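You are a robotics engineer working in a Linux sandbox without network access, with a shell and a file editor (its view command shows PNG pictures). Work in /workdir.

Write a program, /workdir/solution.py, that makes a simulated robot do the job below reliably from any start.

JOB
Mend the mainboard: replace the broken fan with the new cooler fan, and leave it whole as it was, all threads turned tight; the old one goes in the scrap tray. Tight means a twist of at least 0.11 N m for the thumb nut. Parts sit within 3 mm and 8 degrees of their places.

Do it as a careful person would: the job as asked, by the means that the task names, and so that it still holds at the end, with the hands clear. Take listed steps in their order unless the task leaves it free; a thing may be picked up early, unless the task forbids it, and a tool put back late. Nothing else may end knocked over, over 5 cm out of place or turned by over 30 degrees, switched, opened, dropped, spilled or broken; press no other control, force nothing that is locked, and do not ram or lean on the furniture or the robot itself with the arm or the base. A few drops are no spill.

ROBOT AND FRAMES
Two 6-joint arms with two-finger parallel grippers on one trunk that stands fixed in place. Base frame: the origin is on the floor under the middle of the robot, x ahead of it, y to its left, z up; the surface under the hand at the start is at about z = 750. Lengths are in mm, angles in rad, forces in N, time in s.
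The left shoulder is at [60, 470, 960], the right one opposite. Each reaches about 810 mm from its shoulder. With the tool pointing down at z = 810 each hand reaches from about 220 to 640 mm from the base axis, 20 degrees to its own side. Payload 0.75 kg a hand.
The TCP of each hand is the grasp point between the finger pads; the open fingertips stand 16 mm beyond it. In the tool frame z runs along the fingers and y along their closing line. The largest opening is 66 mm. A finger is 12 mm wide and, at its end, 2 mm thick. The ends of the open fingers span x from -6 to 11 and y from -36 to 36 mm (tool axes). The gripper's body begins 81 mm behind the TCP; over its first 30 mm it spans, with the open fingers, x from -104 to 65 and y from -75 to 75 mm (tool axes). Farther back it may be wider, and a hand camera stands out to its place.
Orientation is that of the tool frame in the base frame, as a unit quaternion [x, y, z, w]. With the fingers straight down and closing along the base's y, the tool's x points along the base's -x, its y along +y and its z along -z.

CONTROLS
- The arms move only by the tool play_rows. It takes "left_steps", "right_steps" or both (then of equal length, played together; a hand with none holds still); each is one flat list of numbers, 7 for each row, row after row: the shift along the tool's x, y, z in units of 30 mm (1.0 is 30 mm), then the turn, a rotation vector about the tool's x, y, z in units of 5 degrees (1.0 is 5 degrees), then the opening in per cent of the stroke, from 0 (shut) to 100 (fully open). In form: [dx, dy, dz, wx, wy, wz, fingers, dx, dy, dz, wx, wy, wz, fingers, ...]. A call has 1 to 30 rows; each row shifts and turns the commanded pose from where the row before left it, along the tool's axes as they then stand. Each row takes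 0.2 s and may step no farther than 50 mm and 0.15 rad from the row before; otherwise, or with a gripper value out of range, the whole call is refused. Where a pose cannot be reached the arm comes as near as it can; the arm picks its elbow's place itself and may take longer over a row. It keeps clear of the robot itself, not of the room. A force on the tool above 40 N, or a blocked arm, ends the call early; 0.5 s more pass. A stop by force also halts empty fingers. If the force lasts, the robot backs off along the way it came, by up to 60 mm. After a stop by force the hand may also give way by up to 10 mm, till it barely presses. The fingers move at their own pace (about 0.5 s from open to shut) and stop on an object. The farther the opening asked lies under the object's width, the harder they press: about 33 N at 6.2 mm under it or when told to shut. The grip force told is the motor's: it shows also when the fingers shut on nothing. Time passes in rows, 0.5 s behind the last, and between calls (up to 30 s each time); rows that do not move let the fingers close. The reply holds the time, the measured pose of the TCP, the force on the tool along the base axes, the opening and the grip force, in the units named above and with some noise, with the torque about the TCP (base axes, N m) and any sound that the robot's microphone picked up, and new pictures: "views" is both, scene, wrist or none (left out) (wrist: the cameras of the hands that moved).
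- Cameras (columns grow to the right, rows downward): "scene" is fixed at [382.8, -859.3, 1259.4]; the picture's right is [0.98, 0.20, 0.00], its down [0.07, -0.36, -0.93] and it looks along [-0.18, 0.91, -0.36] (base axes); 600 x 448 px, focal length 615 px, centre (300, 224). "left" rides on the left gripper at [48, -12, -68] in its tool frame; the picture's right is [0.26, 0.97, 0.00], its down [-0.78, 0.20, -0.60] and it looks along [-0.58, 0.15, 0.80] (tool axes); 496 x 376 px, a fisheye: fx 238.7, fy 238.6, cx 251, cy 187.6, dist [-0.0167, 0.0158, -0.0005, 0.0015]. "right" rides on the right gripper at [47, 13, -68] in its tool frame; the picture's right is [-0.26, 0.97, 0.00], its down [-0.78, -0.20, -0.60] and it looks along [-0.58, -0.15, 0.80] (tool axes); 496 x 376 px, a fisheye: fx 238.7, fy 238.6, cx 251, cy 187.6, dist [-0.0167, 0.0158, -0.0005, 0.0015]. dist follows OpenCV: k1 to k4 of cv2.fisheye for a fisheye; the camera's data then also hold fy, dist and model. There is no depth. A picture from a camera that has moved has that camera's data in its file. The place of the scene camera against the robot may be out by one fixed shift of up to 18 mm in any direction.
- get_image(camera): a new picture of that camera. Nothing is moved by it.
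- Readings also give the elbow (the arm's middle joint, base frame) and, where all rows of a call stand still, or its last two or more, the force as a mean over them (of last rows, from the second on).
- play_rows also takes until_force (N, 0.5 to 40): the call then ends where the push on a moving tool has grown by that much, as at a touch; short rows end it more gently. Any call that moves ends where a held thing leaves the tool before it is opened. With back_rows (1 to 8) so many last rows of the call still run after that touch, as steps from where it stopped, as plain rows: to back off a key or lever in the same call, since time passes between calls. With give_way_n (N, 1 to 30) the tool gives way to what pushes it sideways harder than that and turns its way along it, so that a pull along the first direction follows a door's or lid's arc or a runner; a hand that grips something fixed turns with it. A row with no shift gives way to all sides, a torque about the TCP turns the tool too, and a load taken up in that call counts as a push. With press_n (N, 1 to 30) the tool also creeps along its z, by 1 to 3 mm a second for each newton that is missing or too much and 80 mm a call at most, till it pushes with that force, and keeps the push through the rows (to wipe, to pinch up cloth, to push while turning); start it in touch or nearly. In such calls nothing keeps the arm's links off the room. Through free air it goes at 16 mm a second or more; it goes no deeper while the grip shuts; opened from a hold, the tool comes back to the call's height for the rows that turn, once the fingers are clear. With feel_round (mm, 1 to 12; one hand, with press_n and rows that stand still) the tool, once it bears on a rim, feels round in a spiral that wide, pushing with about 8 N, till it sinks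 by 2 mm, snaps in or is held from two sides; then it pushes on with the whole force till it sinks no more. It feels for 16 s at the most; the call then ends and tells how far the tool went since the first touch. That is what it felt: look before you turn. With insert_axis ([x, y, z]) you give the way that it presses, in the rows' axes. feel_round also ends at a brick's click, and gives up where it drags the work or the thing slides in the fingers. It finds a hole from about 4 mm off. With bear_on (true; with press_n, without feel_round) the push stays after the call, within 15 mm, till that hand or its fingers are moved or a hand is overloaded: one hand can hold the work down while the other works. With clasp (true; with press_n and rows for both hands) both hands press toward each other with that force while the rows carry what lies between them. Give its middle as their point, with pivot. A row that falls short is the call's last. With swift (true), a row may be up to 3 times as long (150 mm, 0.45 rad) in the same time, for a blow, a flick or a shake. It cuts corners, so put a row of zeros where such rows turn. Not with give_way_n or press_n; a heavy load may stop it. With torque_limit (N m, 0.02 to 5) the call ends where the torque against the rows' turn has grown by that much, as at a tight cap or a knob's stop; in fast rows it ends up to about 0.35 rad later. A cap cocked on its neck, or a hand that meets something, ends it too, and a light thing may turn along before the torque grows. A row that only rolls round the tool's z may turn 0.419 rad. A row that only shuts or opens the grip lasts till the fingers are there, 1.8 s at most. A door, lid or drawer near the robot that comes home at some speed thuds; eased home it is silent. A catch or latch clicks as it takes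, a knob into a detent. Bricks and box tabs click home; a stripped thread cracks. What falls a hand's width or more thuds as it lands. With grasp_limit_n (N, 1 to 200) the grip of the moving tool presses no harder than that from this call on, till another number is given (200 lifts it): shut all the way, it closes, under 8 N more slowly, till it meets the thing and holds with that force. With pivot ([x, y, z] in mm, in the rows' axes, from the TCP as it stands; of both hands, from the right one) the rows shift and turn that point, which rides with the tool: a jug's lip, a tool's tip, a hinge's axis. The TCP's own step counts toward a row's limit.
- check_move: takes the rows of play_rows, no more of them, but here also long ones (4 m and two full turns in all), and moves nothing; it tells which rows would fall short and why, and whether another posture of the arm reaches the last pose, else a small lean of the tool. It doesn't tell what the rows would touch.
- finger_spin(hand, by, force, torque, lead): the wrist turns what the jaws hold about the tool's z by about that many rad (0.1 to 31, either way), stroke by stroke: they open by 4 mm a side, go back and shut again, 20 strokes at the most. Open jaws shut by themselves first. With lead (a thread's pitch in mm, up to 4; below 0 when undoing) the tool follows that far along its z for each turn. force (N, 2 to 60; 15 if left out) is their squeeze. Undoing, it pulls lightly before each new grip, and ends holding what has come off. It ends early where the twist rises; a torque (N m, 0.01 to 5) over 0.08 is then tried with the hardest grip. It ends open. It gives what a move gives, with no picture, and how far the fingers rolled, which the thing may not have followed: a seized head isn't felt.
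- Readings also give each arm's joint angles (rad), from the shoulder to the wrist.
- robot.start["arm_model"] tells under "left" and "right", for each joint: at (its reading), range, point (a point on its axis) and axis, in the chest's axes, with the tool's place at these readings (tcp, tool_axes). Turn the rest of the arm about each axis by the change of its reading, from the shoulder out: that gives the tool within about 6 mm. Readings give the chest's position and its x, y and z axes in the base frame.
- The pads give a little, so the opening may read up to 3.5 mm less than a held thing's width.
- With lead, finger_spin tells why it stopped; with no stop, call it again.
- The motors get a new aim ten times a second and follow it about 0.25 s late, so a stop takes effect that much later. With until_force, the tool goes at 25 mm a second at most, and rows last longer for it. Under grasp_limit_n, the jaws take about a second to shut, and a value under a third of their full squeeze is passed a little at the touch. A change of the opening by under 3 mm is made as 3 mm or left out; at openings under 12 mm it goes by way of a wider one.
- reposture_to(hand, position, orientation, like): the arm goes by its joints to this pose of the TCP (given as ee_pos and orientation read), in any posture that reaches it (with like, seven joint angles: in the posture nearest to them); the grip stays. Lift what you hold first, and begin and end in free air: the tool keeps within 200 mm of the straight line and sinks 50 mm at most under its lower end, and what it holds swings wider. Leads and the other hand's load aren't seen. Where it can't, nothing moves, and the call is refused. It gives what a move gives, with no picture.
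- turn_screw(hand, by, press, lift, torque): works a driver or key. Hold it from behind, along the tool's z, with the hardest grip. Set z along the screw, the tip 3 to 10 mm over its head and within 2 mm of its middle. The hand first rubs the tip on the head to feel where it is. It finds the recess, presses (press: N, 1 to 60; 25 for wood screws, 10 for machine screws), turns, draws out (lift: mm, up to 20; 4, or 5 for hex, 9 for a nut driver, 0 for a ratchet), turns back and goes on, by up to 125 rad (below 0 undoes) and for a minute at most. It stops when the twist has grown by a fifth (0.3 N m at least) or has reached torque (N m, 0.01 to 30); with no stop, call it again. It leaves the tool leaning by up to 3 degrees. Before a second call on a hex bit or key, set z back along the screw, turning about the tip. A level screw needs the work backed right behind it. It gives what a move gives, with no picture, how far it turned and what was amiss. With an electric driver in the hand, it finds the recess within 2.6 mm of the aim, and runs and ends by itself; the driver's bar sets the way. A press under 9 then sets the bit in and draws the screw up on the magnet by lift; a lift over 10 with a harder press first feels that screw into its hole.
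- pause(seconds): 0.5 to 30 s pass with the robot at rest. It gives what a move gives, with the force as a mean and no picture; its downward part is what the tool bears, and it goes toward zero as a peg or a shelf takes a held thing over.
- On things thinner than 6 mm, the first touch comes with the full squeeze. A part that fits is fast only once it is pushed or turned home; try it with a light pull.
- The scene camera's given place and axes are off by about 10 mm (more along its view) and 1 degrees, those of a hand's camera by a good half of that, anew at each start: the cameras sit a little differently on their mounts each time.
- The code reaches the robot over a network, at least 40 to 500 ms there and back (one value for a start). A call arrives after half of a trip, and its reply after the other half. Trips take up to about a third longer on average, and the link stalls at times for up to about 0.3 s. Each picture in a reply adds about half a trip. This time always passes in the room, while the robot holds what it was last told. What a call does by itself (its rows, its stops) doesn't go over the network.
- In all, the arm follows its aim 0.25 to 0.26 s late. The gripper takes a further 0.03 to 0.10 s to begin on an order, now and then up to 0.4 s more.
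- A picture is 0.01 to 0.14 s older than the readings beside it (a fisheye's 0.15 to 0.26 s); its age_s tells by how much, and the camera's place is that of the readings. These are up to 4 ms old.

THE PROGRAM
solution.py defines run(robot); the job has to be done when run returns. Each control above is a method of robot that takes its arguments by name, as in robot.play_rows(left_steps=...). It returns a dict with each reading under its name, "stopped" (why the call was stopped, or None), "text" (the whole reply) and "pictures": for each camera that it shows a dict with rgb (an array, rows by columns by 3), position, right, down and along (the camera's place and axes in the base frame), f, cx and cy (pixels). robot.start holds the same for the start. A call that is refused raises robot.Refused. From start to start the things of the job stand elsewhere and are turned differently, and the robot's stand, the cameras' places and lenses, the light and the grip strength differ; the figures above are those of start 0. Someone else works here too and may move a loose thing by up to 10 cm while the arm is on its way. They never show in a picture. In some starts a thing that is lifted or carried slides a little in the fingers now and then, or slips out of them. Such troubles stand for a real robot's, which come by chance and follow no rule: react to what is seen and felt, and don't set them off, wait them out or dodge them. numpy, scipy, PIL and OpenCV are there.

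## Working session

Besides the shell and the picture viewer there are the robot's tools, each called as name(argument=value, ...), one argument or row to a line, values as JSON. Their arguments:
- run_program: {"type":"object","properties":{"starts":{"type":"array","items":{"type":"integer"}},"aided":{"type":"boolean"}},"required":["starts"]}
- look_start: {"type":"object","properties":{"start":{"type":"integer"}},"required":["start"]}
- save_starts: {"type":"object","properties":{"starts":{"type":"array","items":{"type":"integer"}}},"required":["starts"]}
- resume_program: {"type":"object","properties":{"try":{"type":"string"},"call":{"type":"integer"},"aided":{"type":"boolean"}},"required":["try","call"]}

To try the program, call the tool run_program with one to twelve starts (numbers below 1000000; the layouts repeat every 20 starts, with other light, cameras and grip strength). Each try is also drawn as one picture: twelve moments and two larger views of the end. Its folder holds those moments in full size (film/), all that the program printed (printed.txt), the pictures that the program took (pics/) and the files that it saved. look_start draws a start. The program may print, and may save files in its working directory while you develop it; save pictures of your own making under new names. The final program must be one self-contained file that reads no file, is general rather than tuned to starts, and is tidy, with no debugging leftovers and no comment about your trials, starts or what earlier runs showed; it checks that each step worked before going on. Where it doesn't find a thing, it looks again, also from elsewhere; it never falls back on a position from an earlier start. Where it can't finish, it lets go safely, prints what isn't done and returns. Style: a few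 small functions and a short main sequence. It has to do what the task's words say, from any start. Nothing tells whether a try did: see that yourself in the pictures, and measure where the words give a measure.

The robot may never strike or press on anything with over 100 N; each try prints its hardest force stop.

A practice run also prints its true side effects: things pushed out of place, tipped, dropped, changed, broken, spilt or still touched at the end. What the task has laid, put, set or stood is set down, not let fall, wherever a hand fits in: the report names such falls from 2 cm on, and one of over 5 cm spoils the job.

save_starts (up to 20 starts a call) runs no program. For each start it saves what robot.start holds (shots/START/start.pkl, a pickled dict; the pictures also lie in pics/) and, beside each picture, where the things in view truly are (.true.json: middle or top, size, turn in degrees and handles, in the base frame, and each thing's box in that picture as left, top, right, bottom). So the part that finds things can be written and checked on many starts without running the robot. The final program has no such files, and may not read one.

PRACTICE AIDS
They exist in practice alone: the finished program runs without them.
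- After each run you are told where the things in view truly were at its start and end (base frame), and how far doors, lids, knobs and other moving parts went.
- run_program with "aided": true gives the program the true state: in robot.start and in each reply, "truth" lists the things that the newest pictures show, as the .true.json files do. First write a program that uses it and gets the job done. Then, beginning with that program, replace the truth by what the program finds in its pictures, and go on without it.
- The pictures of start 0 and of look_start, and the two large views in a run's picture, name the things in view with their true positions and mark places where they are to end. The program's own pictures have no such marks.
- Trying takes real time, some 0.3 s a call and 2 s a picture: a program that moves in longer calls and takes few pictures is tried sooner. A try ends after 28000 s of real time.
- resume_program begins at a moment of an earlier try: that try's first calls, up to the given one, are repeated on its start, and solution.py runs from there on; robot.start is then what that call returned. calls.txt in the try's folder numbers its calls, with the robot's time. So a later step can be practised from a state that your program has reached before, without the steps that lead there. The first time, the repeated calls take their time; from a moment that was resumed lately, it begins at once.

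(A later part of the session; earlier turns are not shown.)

View /workdir/v/z.png

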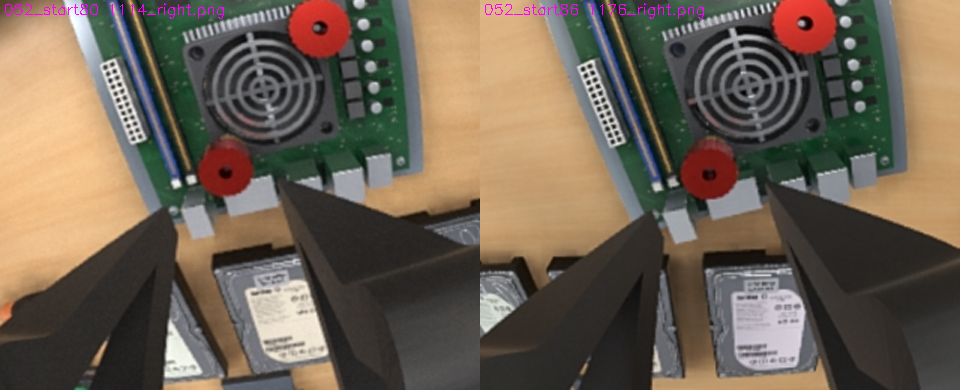

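```bash
cd /workdir; ls runs/052_start80 runs/052_start80/film; cat runs/052_start80/printed.txt; echo ----; cat runs/052_start86/printed.txt; echo ---; cat runs/052_start85/printed.txt; echo ---; cat runs/052_start87/printed.txt
```

```text
runs/052_start80:
calls.txt
film
film.png
pics
printed.txt
solution.py

runs/052_start80/film:
00_0s.png
01_51s.png
02_98s.png
03_165s.png
04_256s.png
05_397s.png
06_545s.png
07_710s.png
08_877s.png
09_1083s.png
10_1333s.png
11_1589s.png
Mishap: the dust filter is not where it was.
The fan is replaced and both thumb nuts are tight.
----
Mishap: the thumb nut is not where it was.
Mishap: the thumb nut is not where it was.
The fan is replaced and both thumb nuts are tight.
---
Mishap: the spacer is not on its studs.
The fan is replaced and both thumb nuts are tight.
---
Mishap: the broken fan is not where it was.
Mishap: the spacer is not on its studs.
The fan is replaced and both thumb nuts are tight.
```

View /workdir/runs/052_start80/film.png

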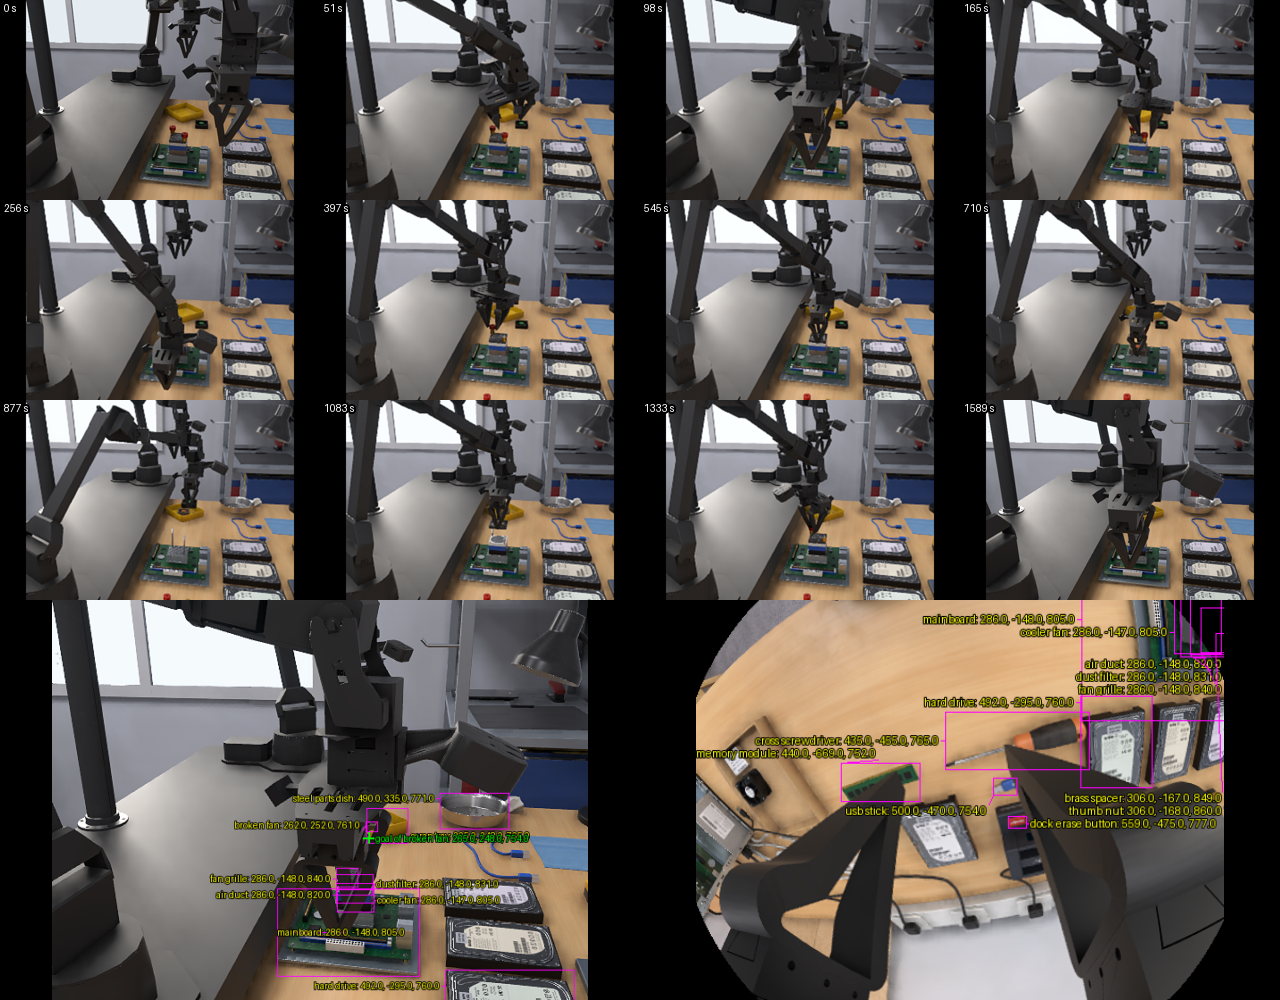

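View /workdir/runs/052_start86/film.png

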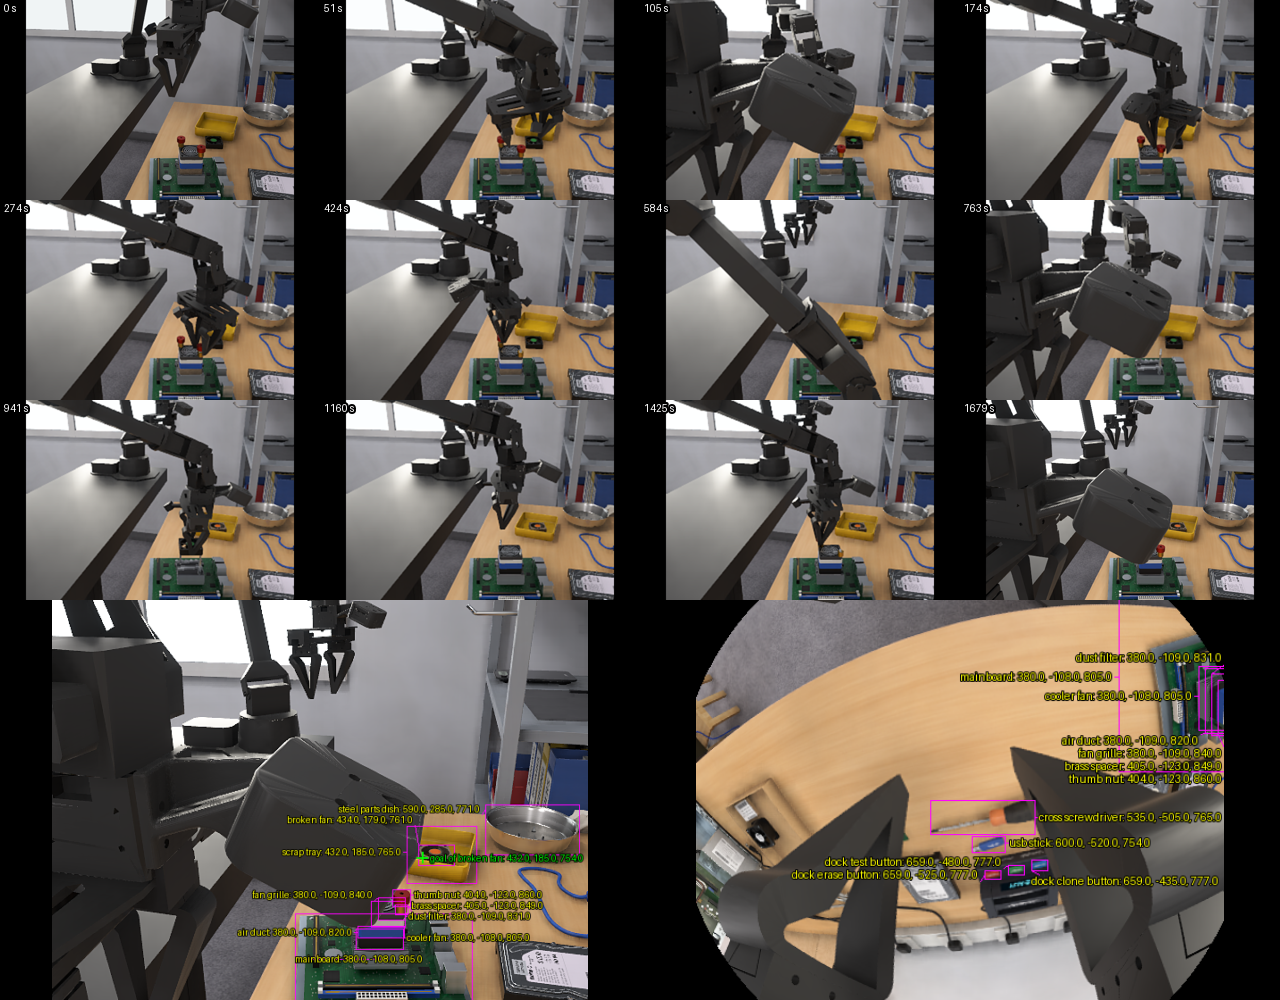

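```bash
cd /workdir; sed -n 1,420p solution.py
```

```text
"""Replace the mainboard's broken fan with the new one and build the stack up again."""
from contextlib import suppress

import cv2
import numpy as np
from scipy.ndimage import distance_transform_edt, gaussian_filter1d, map_coordinates
from scipy.optimize import least_squares
from scipy.spatial.transform import Rotation

inv, norm = np.linalg.inv, np.linalg.norm
TABLE = 750.0
DICE = np.random.default_rng(0)


class Mishap(Exception):
    """Something did not go as planned; the step begins again."""


# ---------------------------------------------------------------- poses

def pose(place=(0, 0, 0), turn=(0, 0, 0)):
    T = np.eye(4)
    T[:3, :3], T[:3, 3] = Rotation.from_rotvec(turn).as_matrix(), place
    return T


def upright(x, y, z, yaw=0.0):
    return pose((x, y, z), (0, 0, yaw))


def turn_of(T):
    return Rotation.from_matrix(T[:3, :3]).as_rotvec()


def yaw_of(T):
    return np.arctan2(T[1, 0] - T[0, 1], T[0, 0] + T[1, 1])


def raised(T, height):
    return pose((0, 0, height)) @ T


def levelled(T):
    return upright(*T[:3, 3], yaw_of(T))


def apart(A, B):
    return norm(A[:2, 3] - B[:2, 3])


def apply(T, points):
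    return np.asarray(points, float) @ T[:3, :3].T + T[:3, 3]


def hand_down(place, yaw=0.0, lean=0.0):
    """Tool pose with the fingers down, leaning about their closing line."""
    return upright(*place, yaw) @ pose(turn=(0, np.pi - lean, 0))


# ---------------------------------------------------------------- shapes of the things
# A shape is a table of edge points: x, y, outward normal, foot and top height,
# the colour direction in which the inside is brighter, and a flag for thin lines.

ANY, BRIGHT, GOLD = (0, 0, 0), (1, .5, 1), (1, .7, -.3)


def prism(x, y, half_x, half_y, radius, foot, top, tint=ANY, step=3.0):
    """Upright box with rounded corners; a foot of nan is not seen."""
    rows = []
    for angle in np.arange(4) * np.pi / 2:
        n = np.array([np.cos(angle), np.sin(angle)])
        t = np.array([-n[1], n[0]])
        out, half = abs(n) @ (half_x, half_y), abs(t) @ (half_x, half_y) - radius
        for s in np.linspace(-half, half, round(2 * half / step) + 2)[1:-1]:
            rows.append([*(out * n + s * t), *n])
        count = max(2, round(radius * 1.6 / step)) if radius else 0
        for k in range(count):
            d = np.cos((k + .5) * np.pi / 2 / count) * n + np.sin((k + .5) * np.pi / 2 / count) * t
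            rows.append([*((out - radius) * n + half * t + radius * d), *d])
    rest = [foot, top, *(np.array(tint) / max(norm(tint), 1)), 0]
    return np.c_[np.array(rows) + (x, y, 0, 0), np.tile(rest, (len(rows), 1))]


def disc(x, y, radius, foot, top, tint=ANY, step=1.0):
    return prism(x, y, radius, radius, radius, foot, top, tint, step)


def stripe(a, b, z, tint, count=20):
    t = np.subtract(b, a) / norm(np.subtract(b, a))
    rest = [-t[1], t[0], z, z, *(np.array(tint) / norm(tint)), 1]
    return np.c_[np.linspace(a, b, count), np.tile(rest, (count, 1))]


def block(half, radius, foot, top):
    """Corners of a square block with rounded edges."""
    outline = prism(0, 0, half, half, radius, foot, top, step=99)
    return np.vstack([outline[:, [0, 1, 4]], outline[:, [0, 1, 5]]])


# The mainboard on its mat, about the foot of the fan stack.
BOARD = np.vstack(
    [prism(.1, 0, 94.8, 99.75, 0, np.nan, 8.1, (-1, 0, 1), 5),
     prism(.2, 0, 84.8, 84.8, 0, 16.7, 17.4, (-1, -.4, -1), 5),
     prism(-3.95, -77.9, 26.1, 5.05, 0, np.nan, 30.8, BRIGHT),
     disc(-51.8, 0, 10.6, np.nan, 21.7, BRIGHT, 3),
     stripe((-72, -16), (-72, 66), 28.6, GOLD)]
    + [stripe((-60, y), (50, y), 23.75, GOLD) for y in (-65.9, -55.9)]
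    + [prism(x, y, 2.75, 2.8, 0, np.nan, 27.7, BRIGHT) for x in (-67.2, 55.6) for y in (-65.9, -55.9)]
    + [disc(-26 + 12.48 * k, 61.9, 3.35, 26.5, 26.5, BRIGHT, 3) for k in range(6)]
    + [prism(x, y, half, half, 0, 17.6, 19.1, (.5, -1, .3))
       for x, y, half in ((-54.75, -34.95, 8.9), (-53.25, 25.4, 4.4), (-52.8, 52.9, 6.95))]
    + [prism(74.9, y, 11.1, half, 0, top, top, BRIGHT) for y, half, top in
       ((-56, 7, 47.6), (-24, 16, 30.6), (9.9, 9, 45.6), (34.9, 9, 45.6), (57.9, 8, 33.6))])
# What stands in the hand's way on it: middle, half sizes and top.
BOARD_BOXES = ((0, 0, 95, 100, 18), (-4, -78, 26, 5, 31), (-6, -61, 64, 9, 28), (-72, 25, 5, 45, 29),
               (5, 55, 36, 12, 27), (75, 2, 11, 65, 48), (0, 0, 31, 31, 121))
STUDS, STUD_TOP = ((-20, 20), (20, -20)), 110.6
TRAY, TRAY_FLOOR = (65, 65, 30), 4.0  # half sizes and top of the scrap tray; height of its floor

# One finger with the jaws shut, in the tool frame: corners round it, and points of its outline in the hand's camera.
TIP, PAD = 16.0, 3.5  # how far the fingertips stand beyond the TCP, and the middle of the pads beside it
FINGER = np.array([(9, 0, TIP), (-2, 0, TIP), (9, 2, TIP), (-2, 2, TIP), (16, 8, -11), (-12, 0, -17), (25, 0, -38),
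                   (25, 14, -38), (-25, 0, -50), (-25, 14, -50), (32, 0, -48), (32, 18, -48)], float)
FINGER_OUTLINE = np.vstack([np.linspace((8.6, .85, TIP), (13.2, 7.7, -4), 9)[1:],
                            np.linspace((8.6, 0, TIP), (-1.4, 0, TIP), 7)[1:-1],
                            np.linspace((-1.4, 0, TIP), (-5, 0, -4), 9)[1:]])
GRIPPER = np.array([(x, y, -81) for x in np.linspace(-104, 65, 6) for y in np.linspace(-75, 75, 5)]
                   + [(x, y, -60) for x in (35, 70) for y in (-35, 0, 35)]
                   + [(x, y, z) for x, z in ((-165, -100), (-165, -130), (50, -200)) for y in (-40, 40)])
TRUNK = 160.0  # the hands stay farther ahead than this


def fingers(width, finger=FINGER):
    return [(finger + (0, width / 2, 0)) * (1, side, 1) for side in (1, -1)]


class Part:
    """A loose part. Its frame is the middle of its foot; `seat` is its place on the board."""

    def __init__(self, name, half, height, seat, hues=None, hue_radius=5.0, seated=True):
        self.name, self.half, self.height, self.seat = name, half, height, upright(*seat)
        self.hues, self.hue_radius = hues, hue_radius
        self.round, self.threaded = half < 20, "nut" in name
        self.opening = min(2 * half + 13, 64)
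        self.body = block(half, 4, 0, height)
        self.seated, self.place = seated, None  # `place` is where it lies when off its seat
        self.found = self.astray = False  # a part gone astray may lie askew and on top of other things
        if self.round:
            foot, bore = (2.8, 2.1) if self.threaded else (0, 2.7)
            lines = [disc(0, 0, half, foot, height), disc(0, 0, half, height, np.nan),
                     disc(0, 0, bore, height, height, step=.7)]
        else:
            lines = [prism(0, 0, half, half, 4, 0, height, step=2), disc(0, 0, 22.5, height, height, step=4)]
            lines += [disc(x, y, 2.45, height, height) for x in (-20, 20) for y in (-20, 20)]
            lines += [disc(0, 0, 8.4, height, height, step=1.5)] * ("fan" in name)
        self.shape = np.vstack(lines)

    def lose(self, near):
        self.seated, self.found, self.astray, self.place = False, False, True, levelled(near)

    def grip(self, yaw=0.0, lean=0.0):
        """The tool's pose against the part, with the fingertips a little over its foot."""
        return hand_down((0, 0, 1.2 + 5 * abs(np.sin(lean))), yaw, lean) @ pose((-PAD, 0, -TIP))


# ---------------------------------------------------------------- seeing

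GOOD_FIT = .7  # share of an outline on the picture's edges that leaves no doubt


class View:
    """A picture of a hand's camera, with the hand's pose at the time."""

    def __init__(self, picture, tool, mount, width):
        self.lens, self.image = picture, picture["rgb"].astype("f4")
        self.tool, self.camera, self.width = tool, tool @ mount, width
        self.to_camera = inv(self.camera)
        rows, columns = np.indices(self.image.shape[:2])
        dark_rim = np.hypot(columns - picture["cx"], rows - picture["cy"]) > 240
        self.whole = (~dark_rim).astype("u1")
        self.clear = self.without([apply(tool, finger) for finger in fingers(width)], self.whole, 3)

    def pixels(self, points):
        return project(self.lens, apply(self.to_camera, points))

    def without(self, bodies, clear=None, margin=2):
        """Mask of the picture less what these convex bodies hide."""
        clear = (self.clear if clear is None else clear).copy()
        for body in bodies:
            hull = cv2.convexHull(self.pixels(body).round().astype("i4"))
            cv2.fillConvexPoly(clear, hull, 0)
            cv2.polylines(clear, [hull], True, 0, 2 * margin + 1)
        return clear

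    def plan(self, centre, half, z, grain, hidden=()):
        """The plane at height z as seen from above: its points, colours and where it shows."""
        steps = np.arange(-half, half + grain / 2, grain)
        points = np.stack(np.meshgrid(centre[0] + steps, centre[1] + steps, [z], indexing="ij"), -1)[:, :, 0]
        uv = self.pixels(points)
        return points, sample(self.image, uv), sample(self.without(hidden), uv) > 0

    def edges(self, T, shape, reach, clear):
        """Outline points of a shape at T, and the picture's edges next to them."""
        eye = apply(inv(T), self.camera[:3, 3])
        front = ((eye[:2] - shape[:, :2]) * shape[:, 2:4]).sum(1) > 0
        P = np.c_[shape[:, :2], np.where(front, shape[:, 4], shape[:, 5])]
        shape, P = shape[~np.isnan(P[:, 2])], P[~np.isnan(P[:, 2])]
        uv = self.pixels(apply(T, P))
        along = self.pixels(apply(T, P + shape[:, [3, 2, 2]] * (-.1, .1, 0))) - uv
        along /= norm(along, axis=1, keepdims=True)
        across = along[:, ::-1] * (-1, 1)
        s = np.arange(-reach - 3, reach + 3.1, .5)
        line = uv[:, None] + s[:, None] * across[:, None]
        colours = sum(sample(self.image, line + k * along[:, None]) for k in (-1, 0, 1)) / 3
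        slope = -2 * gaussian_filter1d(colours, 1.4, axis=1, order=1)
        lines = shape[:, 9] > 0
        slope[lines] = -6 * gaussian_filter1d(colours[lines], 2, axis=1, order=2)
        tint = shape[:, None, 6:9]
        e = np.where(tint.any(2), (slope * tint).sum(2), norm(slope, axis=2))
        peak = (e > np.roll(e, 1, 1)) & (e >= np.roll(e, -1, 1)) & (abs(s) <= reach)
        score = peak * e * np.exp(-.5 * (s / reach) ** 2)
        i, j = np.arange(len(P)), score.argmax(1)
        a, b, c = e[i, j - 1], e[i, j], e[i, j + 1]
        shift = s[j] + .25 * (a - c) / np.minimum(a - 2 * b + c, -1e-6)
        shown = sample(clear, uv[:, None])[:, 0] > 0
        found = shown & (score[i, j] > 2.5)
        return P[found], (uv + shift[:, None] * across)[found], across[found], shown

    def fit(self, guess, shape, spread, reaches, clear, in_view):
        """Pose at which the shape's outline lies on the picture's edges, and the share of it that does.

        The share counts against what shows of the outline, but against `in_view` of it at least."""
        x, firmness = np.zeros(6), np.diag(1 / np.square(spread))
        nudges = np.array([.05] * 3 + [5e-4] * 3)
        for reach in reaches:
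            P, uv, across, shown = self.edges(guess @ pose(x[:3], x[3:]), shape, reach, clear)

            def miss(x):
                return ((self.pixels(apply(guess @ pose(x[:3], x[3:]), P)) - uv) * across).sum(1)

            start, first = x, miss(x)
            J = np.stack([miss(x + d) - first for d in np.diag(nudges)], 1) / nudges
            for width in np.geomspace(reach / 1.5, reach / 5, 6):
                r = first + J @ (x - start)
                w = 1 / (1 + (r / width) ** 2) ** 2 / (reach / 3) ** 2
                x = x - np.linalg.solve(J.T @ (w[:, None] * J) + firmness, J.T @ (w * r) + firmness @ x)
        return guess @ pose(x[:3], x[3:]), (abs(miss(x)) < .7).sum() / max(shown.sum(), in_view * len(shown))


def project(lens, P):
    """Where points of a fisheye camera's frame show in its picture."""
    r = np.hypot(P[..., 0], P[..., 1]) + 1e-9
    angle = np.arctan2(r, P[..., 2])
    scale = angle * np.polyval([*lens["dist"][::-1], 1], angle ** 2) / r
    return P[..., :2] * scale[..., None] * (lens["f"], lens["fy"]) + (lens["cx"], lens["cy"])


def finger_misfit(views):
    """A function of the camera's mount: by how many pixels it misses the fingers, which are dark in all views."""
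    grey = np.max([view.image for view in views], (0, 3))
    grey = cv2.resize(grey, None, fx=3, fy=3, interpolation=cv2.INTER_CUBIC)
    dark = grey < .9 * np.percentile(grey[300:900, 300:1200], [10, 70]).mean()
    outside = (distance_transform_edt(~dark) - distance_transform_edt(dark) + dark - .5) / 3
    outline = np.vstack(fingers(views[-1].width, FINGER_OUTLINE))

    def misfit(mount):
        uv = project(views[-1].lens, apply(inv(mount), outline))
        return map_coordinates(outside, 3 * uv.T[::-1] + 1, order=1, mode="nearest")
    return misfit


def sample(image, uv):
    return cv2.remap(image, uv[..., 0].astype("f4"), uv[..., 1].astype("f4"), cv2.INTER_LINEAR)


def largest_patch(points, mask):
    """Middle, side lengths and turn of the rectangle round the largest patch of a mask."""
    mask = cv2.morphologyEx(mask.astype("u1"), cv2.MORPH_CLOSE, np.ones((9, 9)))
    count, labels, stats, _ = cv2.connectedComponentsWithStats(mask)
    if count < 2:
        return (0, 0), (0, 0), 0
    middle, sides, degrees = cv2.minAreaRect(points[labels == 1 + stats[1:, 4].argmax()][:, :2].astype("f4"))
    return middle, sides, np.radians((degrees + 45) % 90 - 45)


def fit_board(view, guess, hidden=(), tries=5, least=GOOD_FIT):
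    """The pose near a guess at which the board fits the picture best, or None."""
    heat_sink, stack = block(31, 1, 18, 47.6), block(28, 8, 47, 118)
    best, best_share = None, least
    for attempt in range(tries):
        T = guess @ pose(*DICE.normal(size=(2, 3)) * [[4, 4, 10], [.07, .07, .04]]) if attempt else guess
        for reaches in ((14, 10, 7, 5, 3), (3, 2, 1.5)):
            clear = view.without([apply(T, heat_sink), apply(T, stack), *hidden])
            T, share = view.fit(T, BOARD, [15, 15, 15, .1, .1, .1], reaches, clear, .25)
        if share > best_share:
            best, best_share = T, share
        if best_share > GOOD_FIT:
            break
    return best


def search_board(view):
    """The board's pose from the largest green patch of the picture, or None."""
    points, colours, shown = view.plan(view.tool[:2, 3], 400, TABLE + 17, 2)
    red, green, blue = np.moveaxis(colours, 2, 0)
    middle, sides, yaw = largest_patch(points, shown & (green > 1.25 * red + 5) & (green > 1.1 * blue))
    for quarter in (0, 1, -1, 2) if min(sides) > 100 else ():
        board = fit_board(view, upright(*middle, TABLE, yaw + quarter * np.pi / 2), tries=40)
        if board is not None:
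            return board
    return None


def search_tray(view, near, hidden=()):
    """The tray's pose, where its square takes in the most yellow and the least else, or None."""
    points, colours, shown = view.plan(near, 300, TABLE + 18, 3, hidden)
    red, green, blue = np.moveaxis(colours, 2, 0)
    yellow = (blue < .45 * red) & (green > .65 * red) & (green < 1.05 * red) & (red > 50)
    votes = (shown * (2 * yellow - 1)).astype("f4")
    yaws, spots = np.radians(np.arange(-45, 45, 5)), np.arange(-96, 97, 3)
    squares = [(spots[:, None] + 1j * spots) * np.exp(-1j * yaw) for yaw in yaws]
    squares = [(np.maximum(abs(s.real), abs(s.imag)) < TRAY[0]).astype("f4") for s in squares]
    scores = np.array([cv2.filter2D(votes, -1, square / square.sum()) for square in squares])
    k, i, j = np.unravel_index(scores.argmax(), scores.shape)
    return upright(*points[i, j, :2], TABLE, yaws[k]) if scores.max() > (.15 if hidden else .4) else None


def has_colour(view, part, T):
    """Whether the top of a part at T shows in the part's colour."""
    ring = apply(T, disc(0, 0, part.hue_radius, 0, part.height)[:, [0, 1, 5]])
    colour = np.median(sample(view.image, view.pixels(ring)[None]), 1, keepdims=True)
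    hue, saturation, _ = cv2.cvtColor(colour, cv2.COLOR_RGB2HSV)[0, 0]
    if part.hues is None:
        return saturation < .3
    return saturation > .15 and (hue - part.hues[0]) % 360 < part.hues[1] - part.hues[0]


def fit_part(view, part, guesses, spread, tries=1, least=.4, possible=lambda T: True):
    """The pose near one of the guesses at which a part fits the picture best, or None."""
    best, best_share = None, least
    for attempt in range(tries):
        for guess in guesses:
            T = guess @ pose(*np.reshape(DICE.normal(size=6) * spread, (2, 3))) if attempt else guess
            T, share = view.fit(T, part.shape, spread, (6, 4, 3, 2, 1.5), view.whole, .9)
            if share > best_share and has_colour(view, part, T) and possible(T):
                best, best_share = T, share
        if best_share > GOOD_FIT:
            break
    return best


def likely_places(view, part, near, reach):
    """Poses of a part lying about as high as `near` at which its outline matches the picture, the best first."""
    points, colours, shown = view.plan(near[:2, 3], reach + 35, near[2, 3] + part.height, 1)
    slope = (cv2.Sobel(colours, -1, 0, 1) + 1j * cv2.Sobel(colours, -1, 1, 0)) / 8
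    field = shown * (slope ** 2).sum(2) / ((abs(slope) ** 2).sum(2) + 40)
    yaws = yaw_of(near) + np.radians([0] if part.round else np.arange(-45, 45, 5))
    scores = []
    for yaw in yaws:
        spot, normal = (part.shape[:, :4].copy().view(complex) * np.exp(1j * yaw)).T
        stencil = np.zeros((71, 71), complex)
        np.add.at(stencil, (35 + spot.real.round().astype(int), 35 + spot.imag.round().astype(int)), normal ** 2)
        scores.append(sum(cv2.filter2D(f(field).astype("f4"), -1, f(stencil).astype("f4")) for f in (np.real, np.imag)))
    score, turn = np.max(scores, 0) / len(part.shape), np.argmax(scores, 0)
    peaks = np.argwhere((score == cv2.dilate(score, np.ones((15, 15)))) & (score > .3))
    return [upright(*points[i, j, :2], near[2, 3], yaws[turn[i, j]])
            for i, j in sorted(peaks, key=lambda peak: -score[tuple(peak)])[:20]]


def bare_spots(view, wish, radius):
    """Points of the bench with this much bare wood round them; roomy ones near the wished one first."""
    points, colours, shown = view.plan(wish, 280, TABLE, 2)
    red, green, blue = np.moveaxis(cv2.blur(colours, (3, 3)) + 1, 2, 0)
    warmth = red / blue - 1
    wood = shown & (warmth > .1) & (warmth < 1.4) & (green < 1.02 * red) & (green > .62 * red)
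    if wood.any():
        wood &= (red > .6 * np.median(red[wood])) & (warmth > .35 * np.median(warmth[wood]))
    room = 2 * cv2.distanceTransform(np.pad(wood, 1).astype("u1"), cv2.DIST_L2, 5)[1:-1:4, 1:-1:4]
    spots, room = points[::4, ::4][room > radius, :2], room[room > radius]
    return spots[np.argsort(norm(spots - wish, axis=1) - 5 * np.minimum(room, radius + 14))]


# ---------------------------------------------------------------- the arms

JOINTS = [0, 1, 3, 4, 5, 6]
STROKE = 66.0
CLEAR = TABLE + 155  # height of the TCP on its way
BENT = .38  # least reading of the elbow; straighter than that the arm is hard to steer
FRICTION = np.array([2.0, 11.0, 8.0, 3.5, 5.0, 2.5]) / 1000  # how far a joint trails its aim, rad


class Arm:
    """One arm. Its poses are true ones: readings set right by the joint offsets that calibrate() finds."""

    def __init__(self, robot, side):
        self.robot, self.side = robot, side
        model, chest = robot.start["arm_model"][side], np.array(robot.start["chest position"])
        self.zero, self.range, points, axes = (np.array(model[k])[JOINTS] for k in ("at", "range", "point", "axis"))
        self.points, self.axes = points + chest, axes / norm(axes, axis=1, keepdims=True)
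        self.rest = pose(chest + model["tcp"], turn_of(np.array(model["tool_axes"]).T))
        self.handed = np.sign(self.axes[5] @ self.rest[:3, 2])
        self.points[5], self.axes[5] = self.rest[:3, 3], self.handed * self.rest[:3, 2]
        self.offsets = np.zeros(6)
        self.read(robot.start)
        lens = robot.start["pictures"][side]
        self.mount = inv(self.tool) @ pose(lens["position"], turn_of(np.c_[lens["right"], lens["down"], lens["along"]]))
        self.aim, self.sag, self.way, self.opening = self.q.copy(), np.zeros(6), np.zeros(6), STROKE
        self.load, self.held = None, None  # the part in the fingers, and its pose in the tool frame

    def chain(self, q):
        """Tool pose at these joint angles, and its Jacobian."""
        T, lines = np.eye(4), []
        for point, axis, angle in zip(self.points, self.axes, q - self.zero):
            lines.append((apply(T, point), T[:3, :3] @ axis))
            step = pose(turn=axis * angle)
            step[:3, 3] = point - step[:3, :3] @ point
            T = T @ step
        T, (points, axes) = T @ self.rest, np.swapaxes(lines, 0, 1)
        return T, np.c_[np.cross(axes, T[:3, 3] - points), axes].T
```

```bash
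cd /workdir; sed -n 420,800p solution.py
```

```text
    def solve(self, goal, q):
        """Joint angles near q that give this pose, or None."""
        for _ in range(30):
            T, J = self.chain(q)
            error = np.r_[goal[:3, 3] - T[:3, 3], turn_of(goal @ inv(T))]
            if norm(error[:3]) < .01 and norm(error[3:]) < 1e-4:
                return q
            step = np.linalg.solve(J, error)
            q = q + step * min(1, .4 / abs(step).max())
        return None

    def joints_for(self, goal, spare=.07):
        """Readings at which the tool is at this pose with some travel to spare in each joint, or None."""
        heading = np.arctan2(*(goal[:2, 3] - self.points[0, :2])[::-1]) * self.axes[0, 2]
        q = np.array([heading, .3, 1.5, 0, 1.3, 0])
        q[5] = self.handed * yaw_of(inv(self.chain(q)[0]) @ goal)
        q = self.solve(goal, q)
        if q is None:
            return None
        q = (q - self.offsets + np.pi) % (2 * np.pi) - np.pi
        return q if min(*(q - self.range[:, 0]), *(self.range[:, 1] - q), q[2] - BENT) > .05 + spare else None

    def joints_at(self, goal):
        q = self.joints_for(goal, spare=0.0)
        if q is None:
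            raise Mishap(f"the {self.side} hand cannot reach {goal[:3, 3].round()}")
        return q

    def read(self, reply):
        """Take over a reply. The joint angles read coarsely, so the tool's pose refines them."""
        q = np.array(reply[self.side + "_joint angles"])[JOINTS]
        T, J = self.chain(q)
        told = pose(reply[self.side + "_ee_pos"], Rotation.from_quat(reply[self.side + "_orientation"]).as_rotvec())
        weights = np.array([8, 8, 8, 1600, 1600, 1600])
        error = weights * np.r_[told[:3, 3] - T[:3, 3], turn_of(told @ inv(T))]
        J = weights[:, None] * J
        self.q = q + np.linalg.solve(J.T @ J + 1800 ** 2 * np.eye(6), J.T @ error)
        self.width, self.force = reply[self.side + "_gripper_width"], np.array(reply[self.side + "_contact_force"])
        self.reply = reply
        return reply

    @property
    def tool(self):
        return self.chain(self.q + self.offsets)[0]

    def play(self, aims, openings=None, **options):
        """Lead the joints through these aims, a row or more for each."""
        path, rows = [self.aim], []
        for aim, self.opening in zip(aims, openings or [self.opening] * len(aims)):
            step = inv(self.chain(path[-1])[0]) @ self.chain(aim)[0]
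            limit = .14 if (aim != path[-1])[:5].any() else .41
            count = int(max(norm(step[:3, 3]) / 45, norm(turn_of(step)) / limit, abs(aim - path[-1]).max() / .41)) + 1
            for q in np.linspace(path[-1], aim, count + 1)[1:]:
                step = inv(self.chain(path[-1])[0]) @ self.chain(q)[0]
                rows.append([*step[:3, 3] / 30, *np.degrees(turn_of(step)) / 5, 100 * self.opening / STROKE])
                path.append(q)
        for first in range(0, len(rows), 30):
            steps = {self.side + "_steps": np.round(rows[first:first + 30], 6).ravel().tolist()}
            self.read(self.robot.play_rows(**steps, **options))
            self.aim = path[min(first + 30, len(rows))]
            stopped = self.reply["stopped"]
            if stopped or "out of reach" in self.reply["text"]:
                self.aim, self.way = self.q + (0 if stopped else self.sag), np.zeros(6)
                raise Mishap(stopped or f"the {self.side} arm fell short")
        if self.load and not self.grips(self.load):
            raise Mishap(f"the {self.load.name} has slipped")

    def grips(self, part):
        return abs(self.width + 1 - 2 * part.half) < 3

    def move(self, goal, pace=30.0, touching=False):
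        """Go to a pose in a straight line, `pace` mm a row, leading each joint by its sag and friction."""
        end, start, before = self.joints_at(goal), self.tool, self.q
        swing = abs(end - self.q)
        turning = swing[[0, 3, 5]].sum() + swing[[1, 2, 4]].max()
        count = int(max(norm(goal[:3, 3] - start[:3, 3]) / pace, turning / .1)) + 1
        aims, last = [], self.q
        for share in np.arange(1, count + 1) / count:
            q = self.q + share * (end - self.q) + self.offsets
            T = self.chain(q)[0]
            T[:3, 3] = start[:3, 3] + share * (goal[:3, 3] - start[:3, 3])
            straight = self.solve(T, q)
            q = (q if straight is None else straight) - self.offsets
            moving = abs(q - last) > 4e-4
            self.way, last = np.where(moving, np.sign(q - last), self.way), np.where(moving, q, last)
            aims.append(q + self.sag + FRICTION * self.way)
        self.play(aims + aims[-1:])
        if not touching:
            slid = (self.q - before) * self.way > .002
            self.sag = np.clip(self.sag + .7 * slid * (self.aim - self.q - FRICTION * self.way - self.sag), -.06, .06)

    def settle(self, goal, within=1.0, pace=30.0):
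        """Go to a pose and make up for what the soft joints leave, unless the hand comes to bear just short of it."""
        self.move(goal, pace)
        end = self.joints_at(goal)
        for _ in range(12):
            T, J = self.chain(self.q + self.offsets)
            left = norm(T[:3, 3] - goal[:3, 3])
            if left < (3 if self.force[2] > 10 else within) and norm(turn_of(inv(T) @ goal)) < within / 50:
                break
            if norm(self.force) > 25:
                raise Mishap(f"something is in the {self.side} hand's way")
            error = end - self.q
            error *= abs(error) * np.maximum(norm(J[:3], axis=0), 60) > .5 * within
            way = np.where(error != 0, np.sign(error), self.way)
            self.play([self.aim + .7 * error + .6 * FRICTION * (way - self.way)] * 2)
            self.way = way

    def touch_down(self, start, most):
        """Sink from this pose in small steps till the hand bears on something."""
        least = np.inf
        for depth in np.arange(1.5, most + 1, 1.5):
            self.move(raised(start, -depth), touching=True)
            force, lag = self.force[2], self.tool[2, 3] - start[2, 3] + depth
            least = min(least, force)
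            if force > least + (5 if lag > 2 else 12):
                return

    def travel(self, goal):
        """Go to a pose, over the top of the stack if it is more than a step aside."""
        if apart(self.tool, goal) > 15 or norm(turn_of(inv(self.tool) @ goal)) > .4:
            for T in (self.tool, goal):
                if T[2, 3] < CLEAR - 8:
                    self.move(raised(T, CLEAR - T[2, 3]))
        self.move(goal)

    def reaches(self, goal):
        """Whether the hand can come down to this pose and a little round it."""
        out = goal[:2, 3] - self.points[0, :2]
        far = pose((*8 * out / norm(out), 0)) @ goal
        return all(self.joints_for(T) is not None for T in (far, raised(far, CLEAR - goal[2, 3])))

    def eased(self, roll=None):
        """The aim that leaves no pull on the joints, so that they stay put; with the wrist turned to `roll`."""
        aim = self.aim - FRICTION * self.way
        self.way = np.zeros(6)
        return aim if roll is None else np.r_[aim[:5], roll]

    def jaws(self, opening):
        aim = self.eased()
        self.play([aim, aim], [self.opening, opening])

    def let_go(self, opening):
        """Stop pressing and open the fingers."""
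        self.load, self.way = None, np.zeros(6)
        self.play([self.q + self.sag] * 3, [self.opening, self.opening, opening])

    def look(self):
        self.play([self.eased()], views="wrist")
        return View(self.reply["pictures"][self.side], self.tool, self.mount, self.width)

    def calibrate(self, sights, board, nominal):
        """Joint offsets, camera mount and board pose from sights (readings, view, board as seen in it)."""
        def unpack(x):
            place = upright(*board[:2, 3], TABLE, yaw_of(board)) @ upright(*x[12:])
            return x[:6], pose(x[6:9]) @ nominal @ pose(turn=x[9:12]), place

        def misfit(x):
            offsets, mount, place = unpack(x)
            errors = [inv(place) @ self.chain(q + offsets)[0] @ mount @ view.to_camera @ seen
                      for q, view, seen in sights]
            errors = [np.r_[E[:3, 3], 150 * turn_of(E)] / .3 for E in errors]
            return np.hstack([*errors, weight * off_fingers(mount), x / spread])

        off_fingers, weight = finger_misfit([view for _, view, _ in sights]), 1.5 * (len(sights) > 4)
        spread = np.array([.001, .01, .01, .08, .02, .05, 7, 3, 7, .01, .01, .01, 99, 99, 1, 1])
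        best = least_squares(misfit, np.zeros(16), x_scale=spread, loss="soft_l1", f_scale=2)
        self.offsets, self.mount, board = unpack(best.x)
        return board


# ---------------------------------------------------------------- getting to know the arms

HOME = {"left": hand_down((230, 290, 1010), -.4), "right": hand_down((330, -500, 1000))}
SIGHTS = ((0, 0, 0), (0, .4, 0), (0, 0, 1.2), (0, 0, 2.4), (-1, .35, .3), (1, .35, -.3), (0, 0, -2.4), (0, 0, -1.2))


def headroom(T):
    """Whether the hand keeps clear of the lamp and the shelf at the far left of the bench."""
    return (apply(T, [(0, 0, -80), (-150, 0, -110)]) @ (1, .5, 0)).max() < 500


def look_at(arm, target, distance, swing=0.0, lean=0.0, roll=0.0):
    """A view of the target from a pose within reach, or None."""
    heading = np.arctan2(*(target[:2] - arm.points[0, :2])[::-1])
    for more in np.arange(0, 1.01, .1):
        T = upright(*target, heading) @ pose(turn=(0, -more, 0)) @ hand_down((0, 0, 0), swing, lean * (1 - .6 * more))
        T = T @ pose(turn=(0, 0, roll)) @ pose(-arm.mount[:3, 3] - (distance + 230 * more) * np.array([-.25, 0, .97]))
        if T[2, 3] > CLEAR + 5 and headroom(T) and arm.joints_for(T) is not None:
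            arm.travel(T)
            return arm.look()
    return None


def find_board(arm):
    """Look for the board from several places."""
    for x, y in ((340, -200), (430, -300), (290, -150), (380, -130), (320, -400)):
        arm.travel(hand_down((x, y, 1010), lean=-.25))
        view = arm.look()
        board = search_board(view)
        if board is not None:
            return view, board
    raise Mishap("the mainboard is not to be seen")


def calibrate(arm, board, sights):
    """Look at the board from all round to learn the arm's errors. Returns the board's pose."""
    nominal = arm.mount
    for sight in SIGHTS:
        if sights:
            board = arm.calibrate(sights, board, nominal)
        view = look_at(arm, apply(board, (0, 0, 20)), 225, *sight)
        if view is not None:
            seen = fit_board(view, board, tries=20, least=.55)  # glare may hide a third of it from afar
            seen = search_board(view) if seen is None else seen
            if seen is not None:
                sights.append((arm.q, view, seen))
    if len(sights) < 5:
        raise Mishap(f"the {arm.side} hand's camera cannot make out the mainboard")
    return arm.calibrate(sights, board, nominal)


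def align(arms, boards):
    """Find the offsets of the shoulders at which both arms have the board at one place. Returns that place."""
    def turned(angles):
        return [upright(*arm.points[0], angle) @ pose(-arm.points[0]) @ board
                for arm, board, angle in zip(arms, boards, angles)]

    def misfit(angles):
        A, B = turned(angles)
        return np.r_[(A - B)[:2, 3], 100 * yaw_of(inv(A) @ B)]

    angles = least_squares(misfit, [0, 0]).x
    for arm, angle in zip(arms, angles):
        arm.offsets[0] += angle * arm.axes[0, 2]
    return turned(angles)[0]


# ---------------------------------------------------------------- the bench

MIDDLE = np.array([300.0, 0.0])  # both hands reach the bench about here
ROUND_ABOUT = np.array([(0, 0), (70, 110), (70, -110), (-50, 150), (-50, -150), (160, 0), (60, 280), (60, -280)])


class Bench:
    """The two arms and what they know of the things."""

    def __init__(self, robot):
        self.left, self.right = Arm(robot, "left"), Arm(robot, "right")
        self.board = self.tray = None
        self.old_fan = Part("broken fan", 25, 15, (0, 0, 47.6), (5, 45))
        self.new_fan = Part("cooler fan", 25, 15, (0, 0, 47.6), (95, 175), seated=False)
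        self.covers = [Part("air duct", 25, 14, (0, 0, 62.6), (195, 255), 24),
                       Part("dust filter", 25, 9, (0, 0, 76.6)), Part("grille", 25, 8, (0, 0, 85.6))]
        self.covers += [Part("spacer", 6.5, 10, (*stud, 93.6), (30, 75), 4.6) for stud in STUDS]
        self.covers += [Part("thumb nut", 9, 12, (*stud, 103.6), (-25, 16)) for stud in STUDS]

    def use(self, arm):
        """Get the other arm out of this one's way."""
        other = self.left if arm is self.right else self.right
        if apart(other.tool, HOME[other.side]) > 60:
            other.travel(HOME[other.side])
        return arm

    def nearer_arm(self, point):
        return self.use(self.left if point[1] > 0 else self.right)

    def others(self, but=None):
        """The parts whose places are known, with those places."""
        parts = [part for part in (self.old_fan, self.new_fan, *self.covers) if part.seated or part.found]
        return [(part, self.board @ part.seat if part.seated else part.place) for part in parts if part is not but]

    def see_board(self, arm, view):
        """Take the board's pose from a view."""
        hidden = [apply(view.tool @ arm.held, arm.load.body)] if arm.load else []
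        seen = fit_board(view, self.board, hidden)
        if seen is None:
            raise Mishap("the mainboard is not where it was")
        self.board = seen

    def spot_on_bench(self, view, part, reach):
        """The pose of a part that lies flat within reach of its last place, or None."""
        spread = [3, 3, .7, .01, .01, 1e-4] if part.round else [3, 3, 2, .01, .01, .05]
        for guess in likely_places(view, part, part.place, reach):
            if all(apart(guess, place) > other.half for other, place in self.others(part)):
                seen = fit_part(view, part, [guess], spread, least=.5)
                if seen is not None:
                    return levelled(seen)
        return None

    def spot_astray(self, view, part, reach):
        """The pose of a part that may lie askew and at any height, or None."""
        def possible(T):
            free = all(apart(T, place) > 13 or abs(T - place)[2, 3] > (35 if part.round else 6) for place in taken)
            return free and apart(T, part.place) < reach

        taken = [place for other, place in self.others(part) if other.hues == part.hues]
        taken += [self.board @ part.seat] * part.threaded  # a nut on its stud is not to be pulled
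        spread = [2, 2, 4, .01, .01, 1e-4] if part.round else [3, 3, 6, .2, .2, .05]
        levels = (upright(*part.place[:2, 3], TABLE + z, yaw_of(part.place)) for z in range(0, 125, 8))
        guesses = [guess for level in levels for guess in likely_places(view, part, level, reach)[:3]]
        seen = fit_part(view, part, [part.place, *guesses], spread, 4, .68, possible)
        return None if seen is None else raised(seen, max(self.board[2, 3] - seen[2, 3], 0))

    def see_part(self, view, part, reach):
        """Look for a part within reach of its last place, and note where it is."""
        seen = (self.spot_astray if part.astray else self.spot_on_bench)(view, part, reach)
        part.found = seen is not None
        if part.found:
            part.place = seen
        return part.found

    def views_round(self, place, distance):
        for shift in ROUND_ABOUT:
            target = np.r_[place[:2, 3] + shift, TABLE]
            view = look_at(self.nearer_arm(target), target, distance)
            if view is not None:
                yield view, target[:2]

    def find_part(self, part):
        """Make sure that a part's place is known, looking further and further round its last one."""
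        reach = 130 if part.astray else 260
        sights = (self.see_part(view, part, reach) for view, _ in self.views_round(part.place, 240))
        if not (part.seated or part.found or any(sights)):
            part.lose(part.place @ pose(DICE.normal(size=3) * 15))
            raise Mishap(f"the {part.name} is not to be seen")

    def find_tray(self):
        if self.tray is None:
            trays = (search_tray(*sight) for sight in self.views_round(upright(*MIDDLE + (60, 180), 0), 320))
            self.tray = next((tray for tray in trays if tray is not None), None)
        if self.tray is None:
            raise Mishap("the scrap tray is not to be seen")

    def room(self, part, place, grip):
        """How far the open hand stays from the things round a part when it grips it at this place."""
        def distance(points, T, size):
            P = apply(inv(T), points)
            return (np.c_[abs(P[:, :2]), P[:, 2]] - size).max(1).min()

        body = apply(place @ grip, GRIPPER)
        if body[:, 0].min() < TRUNK or body[:, 2].min() < TABLE + 15:
            return 0
        hand = np.vstack([body, apply(place @ grip, np.vstack(fingers(part.opening)))])
        boxes = [(self.board @ pose((x, y, 0)), size) for x, y, *size in BOARD_BOXES]
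        boxes += [(T, (other.half, other.half, other.height)) for other, T in self.others(part)]
        boxes += [] if self.tray is None else [(self.tray, TRAY)]
        return min(distance(hand, *box) for box in boxes if distance([place[:3, 3]], *box) > 4)

    def works(self, arm, part, place, grip):
        return self.room(part, place, grip) > 2 and arm.reaches(place @ grip)

    def grips(self, arm, part, place):
        """The grips with which this arm can take a part there, the plainest and roomiest first."""
        choice = [(min(self.room(part, place, part.grip(yaw, lean)), 7) - 8 * abs(lean) - abs(yaw) / 2, yaw, lean)
                  for yaw in np.radians([0, 90, -90, 180]) for lean in (0, .2, -.2, .4, -.4, .6, -.6)]
        grips = (part.grip(yaw, lean) for _, yaw, lean in sorted(choice, reverse=True))
        return (grip for grip in grips if self.works(arm, part, place, grip))

    def free_places(self, arm, part, wish):
        """Bare places for a part near a wished one, turned like the board."""
        for shift in ROUND_ABOUT[:3]:
            view = look_at(self.use(arm), np.r_[wish + shift, TABLE], 320)
            for spot in [] if view is None else bare_spots(view, wish, part.half + 14):
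                place = upright(*spot, self.board[2, 3], yaw_of(self.board))
                roomy = all(apart(place, T) > other.half + part.half + 24 for other, T in self.others())
                if roomy and spot[0] > TRUNK + 95:
                    yield place


# ---------------------------------------------------------------- taking and setting down

def see_load(arm, view):
    """Measure how the part sits in the fingers, where it may have slid down."""
    part = arm.load
    spread = [2, 2, 2, .01, .08, 1e-4] if part.round else [3, 3, 2, .02, .1, .03]
    guesses = [raised(view.tool @ arm.held, -slide) for slide in (0, 3, 6)]
    seen = fit_part(view, part, guesses, spread, tries=15)
    if seen is None:
        raise Mishap(f"the {part.name} does not sit well in the fingers")
```

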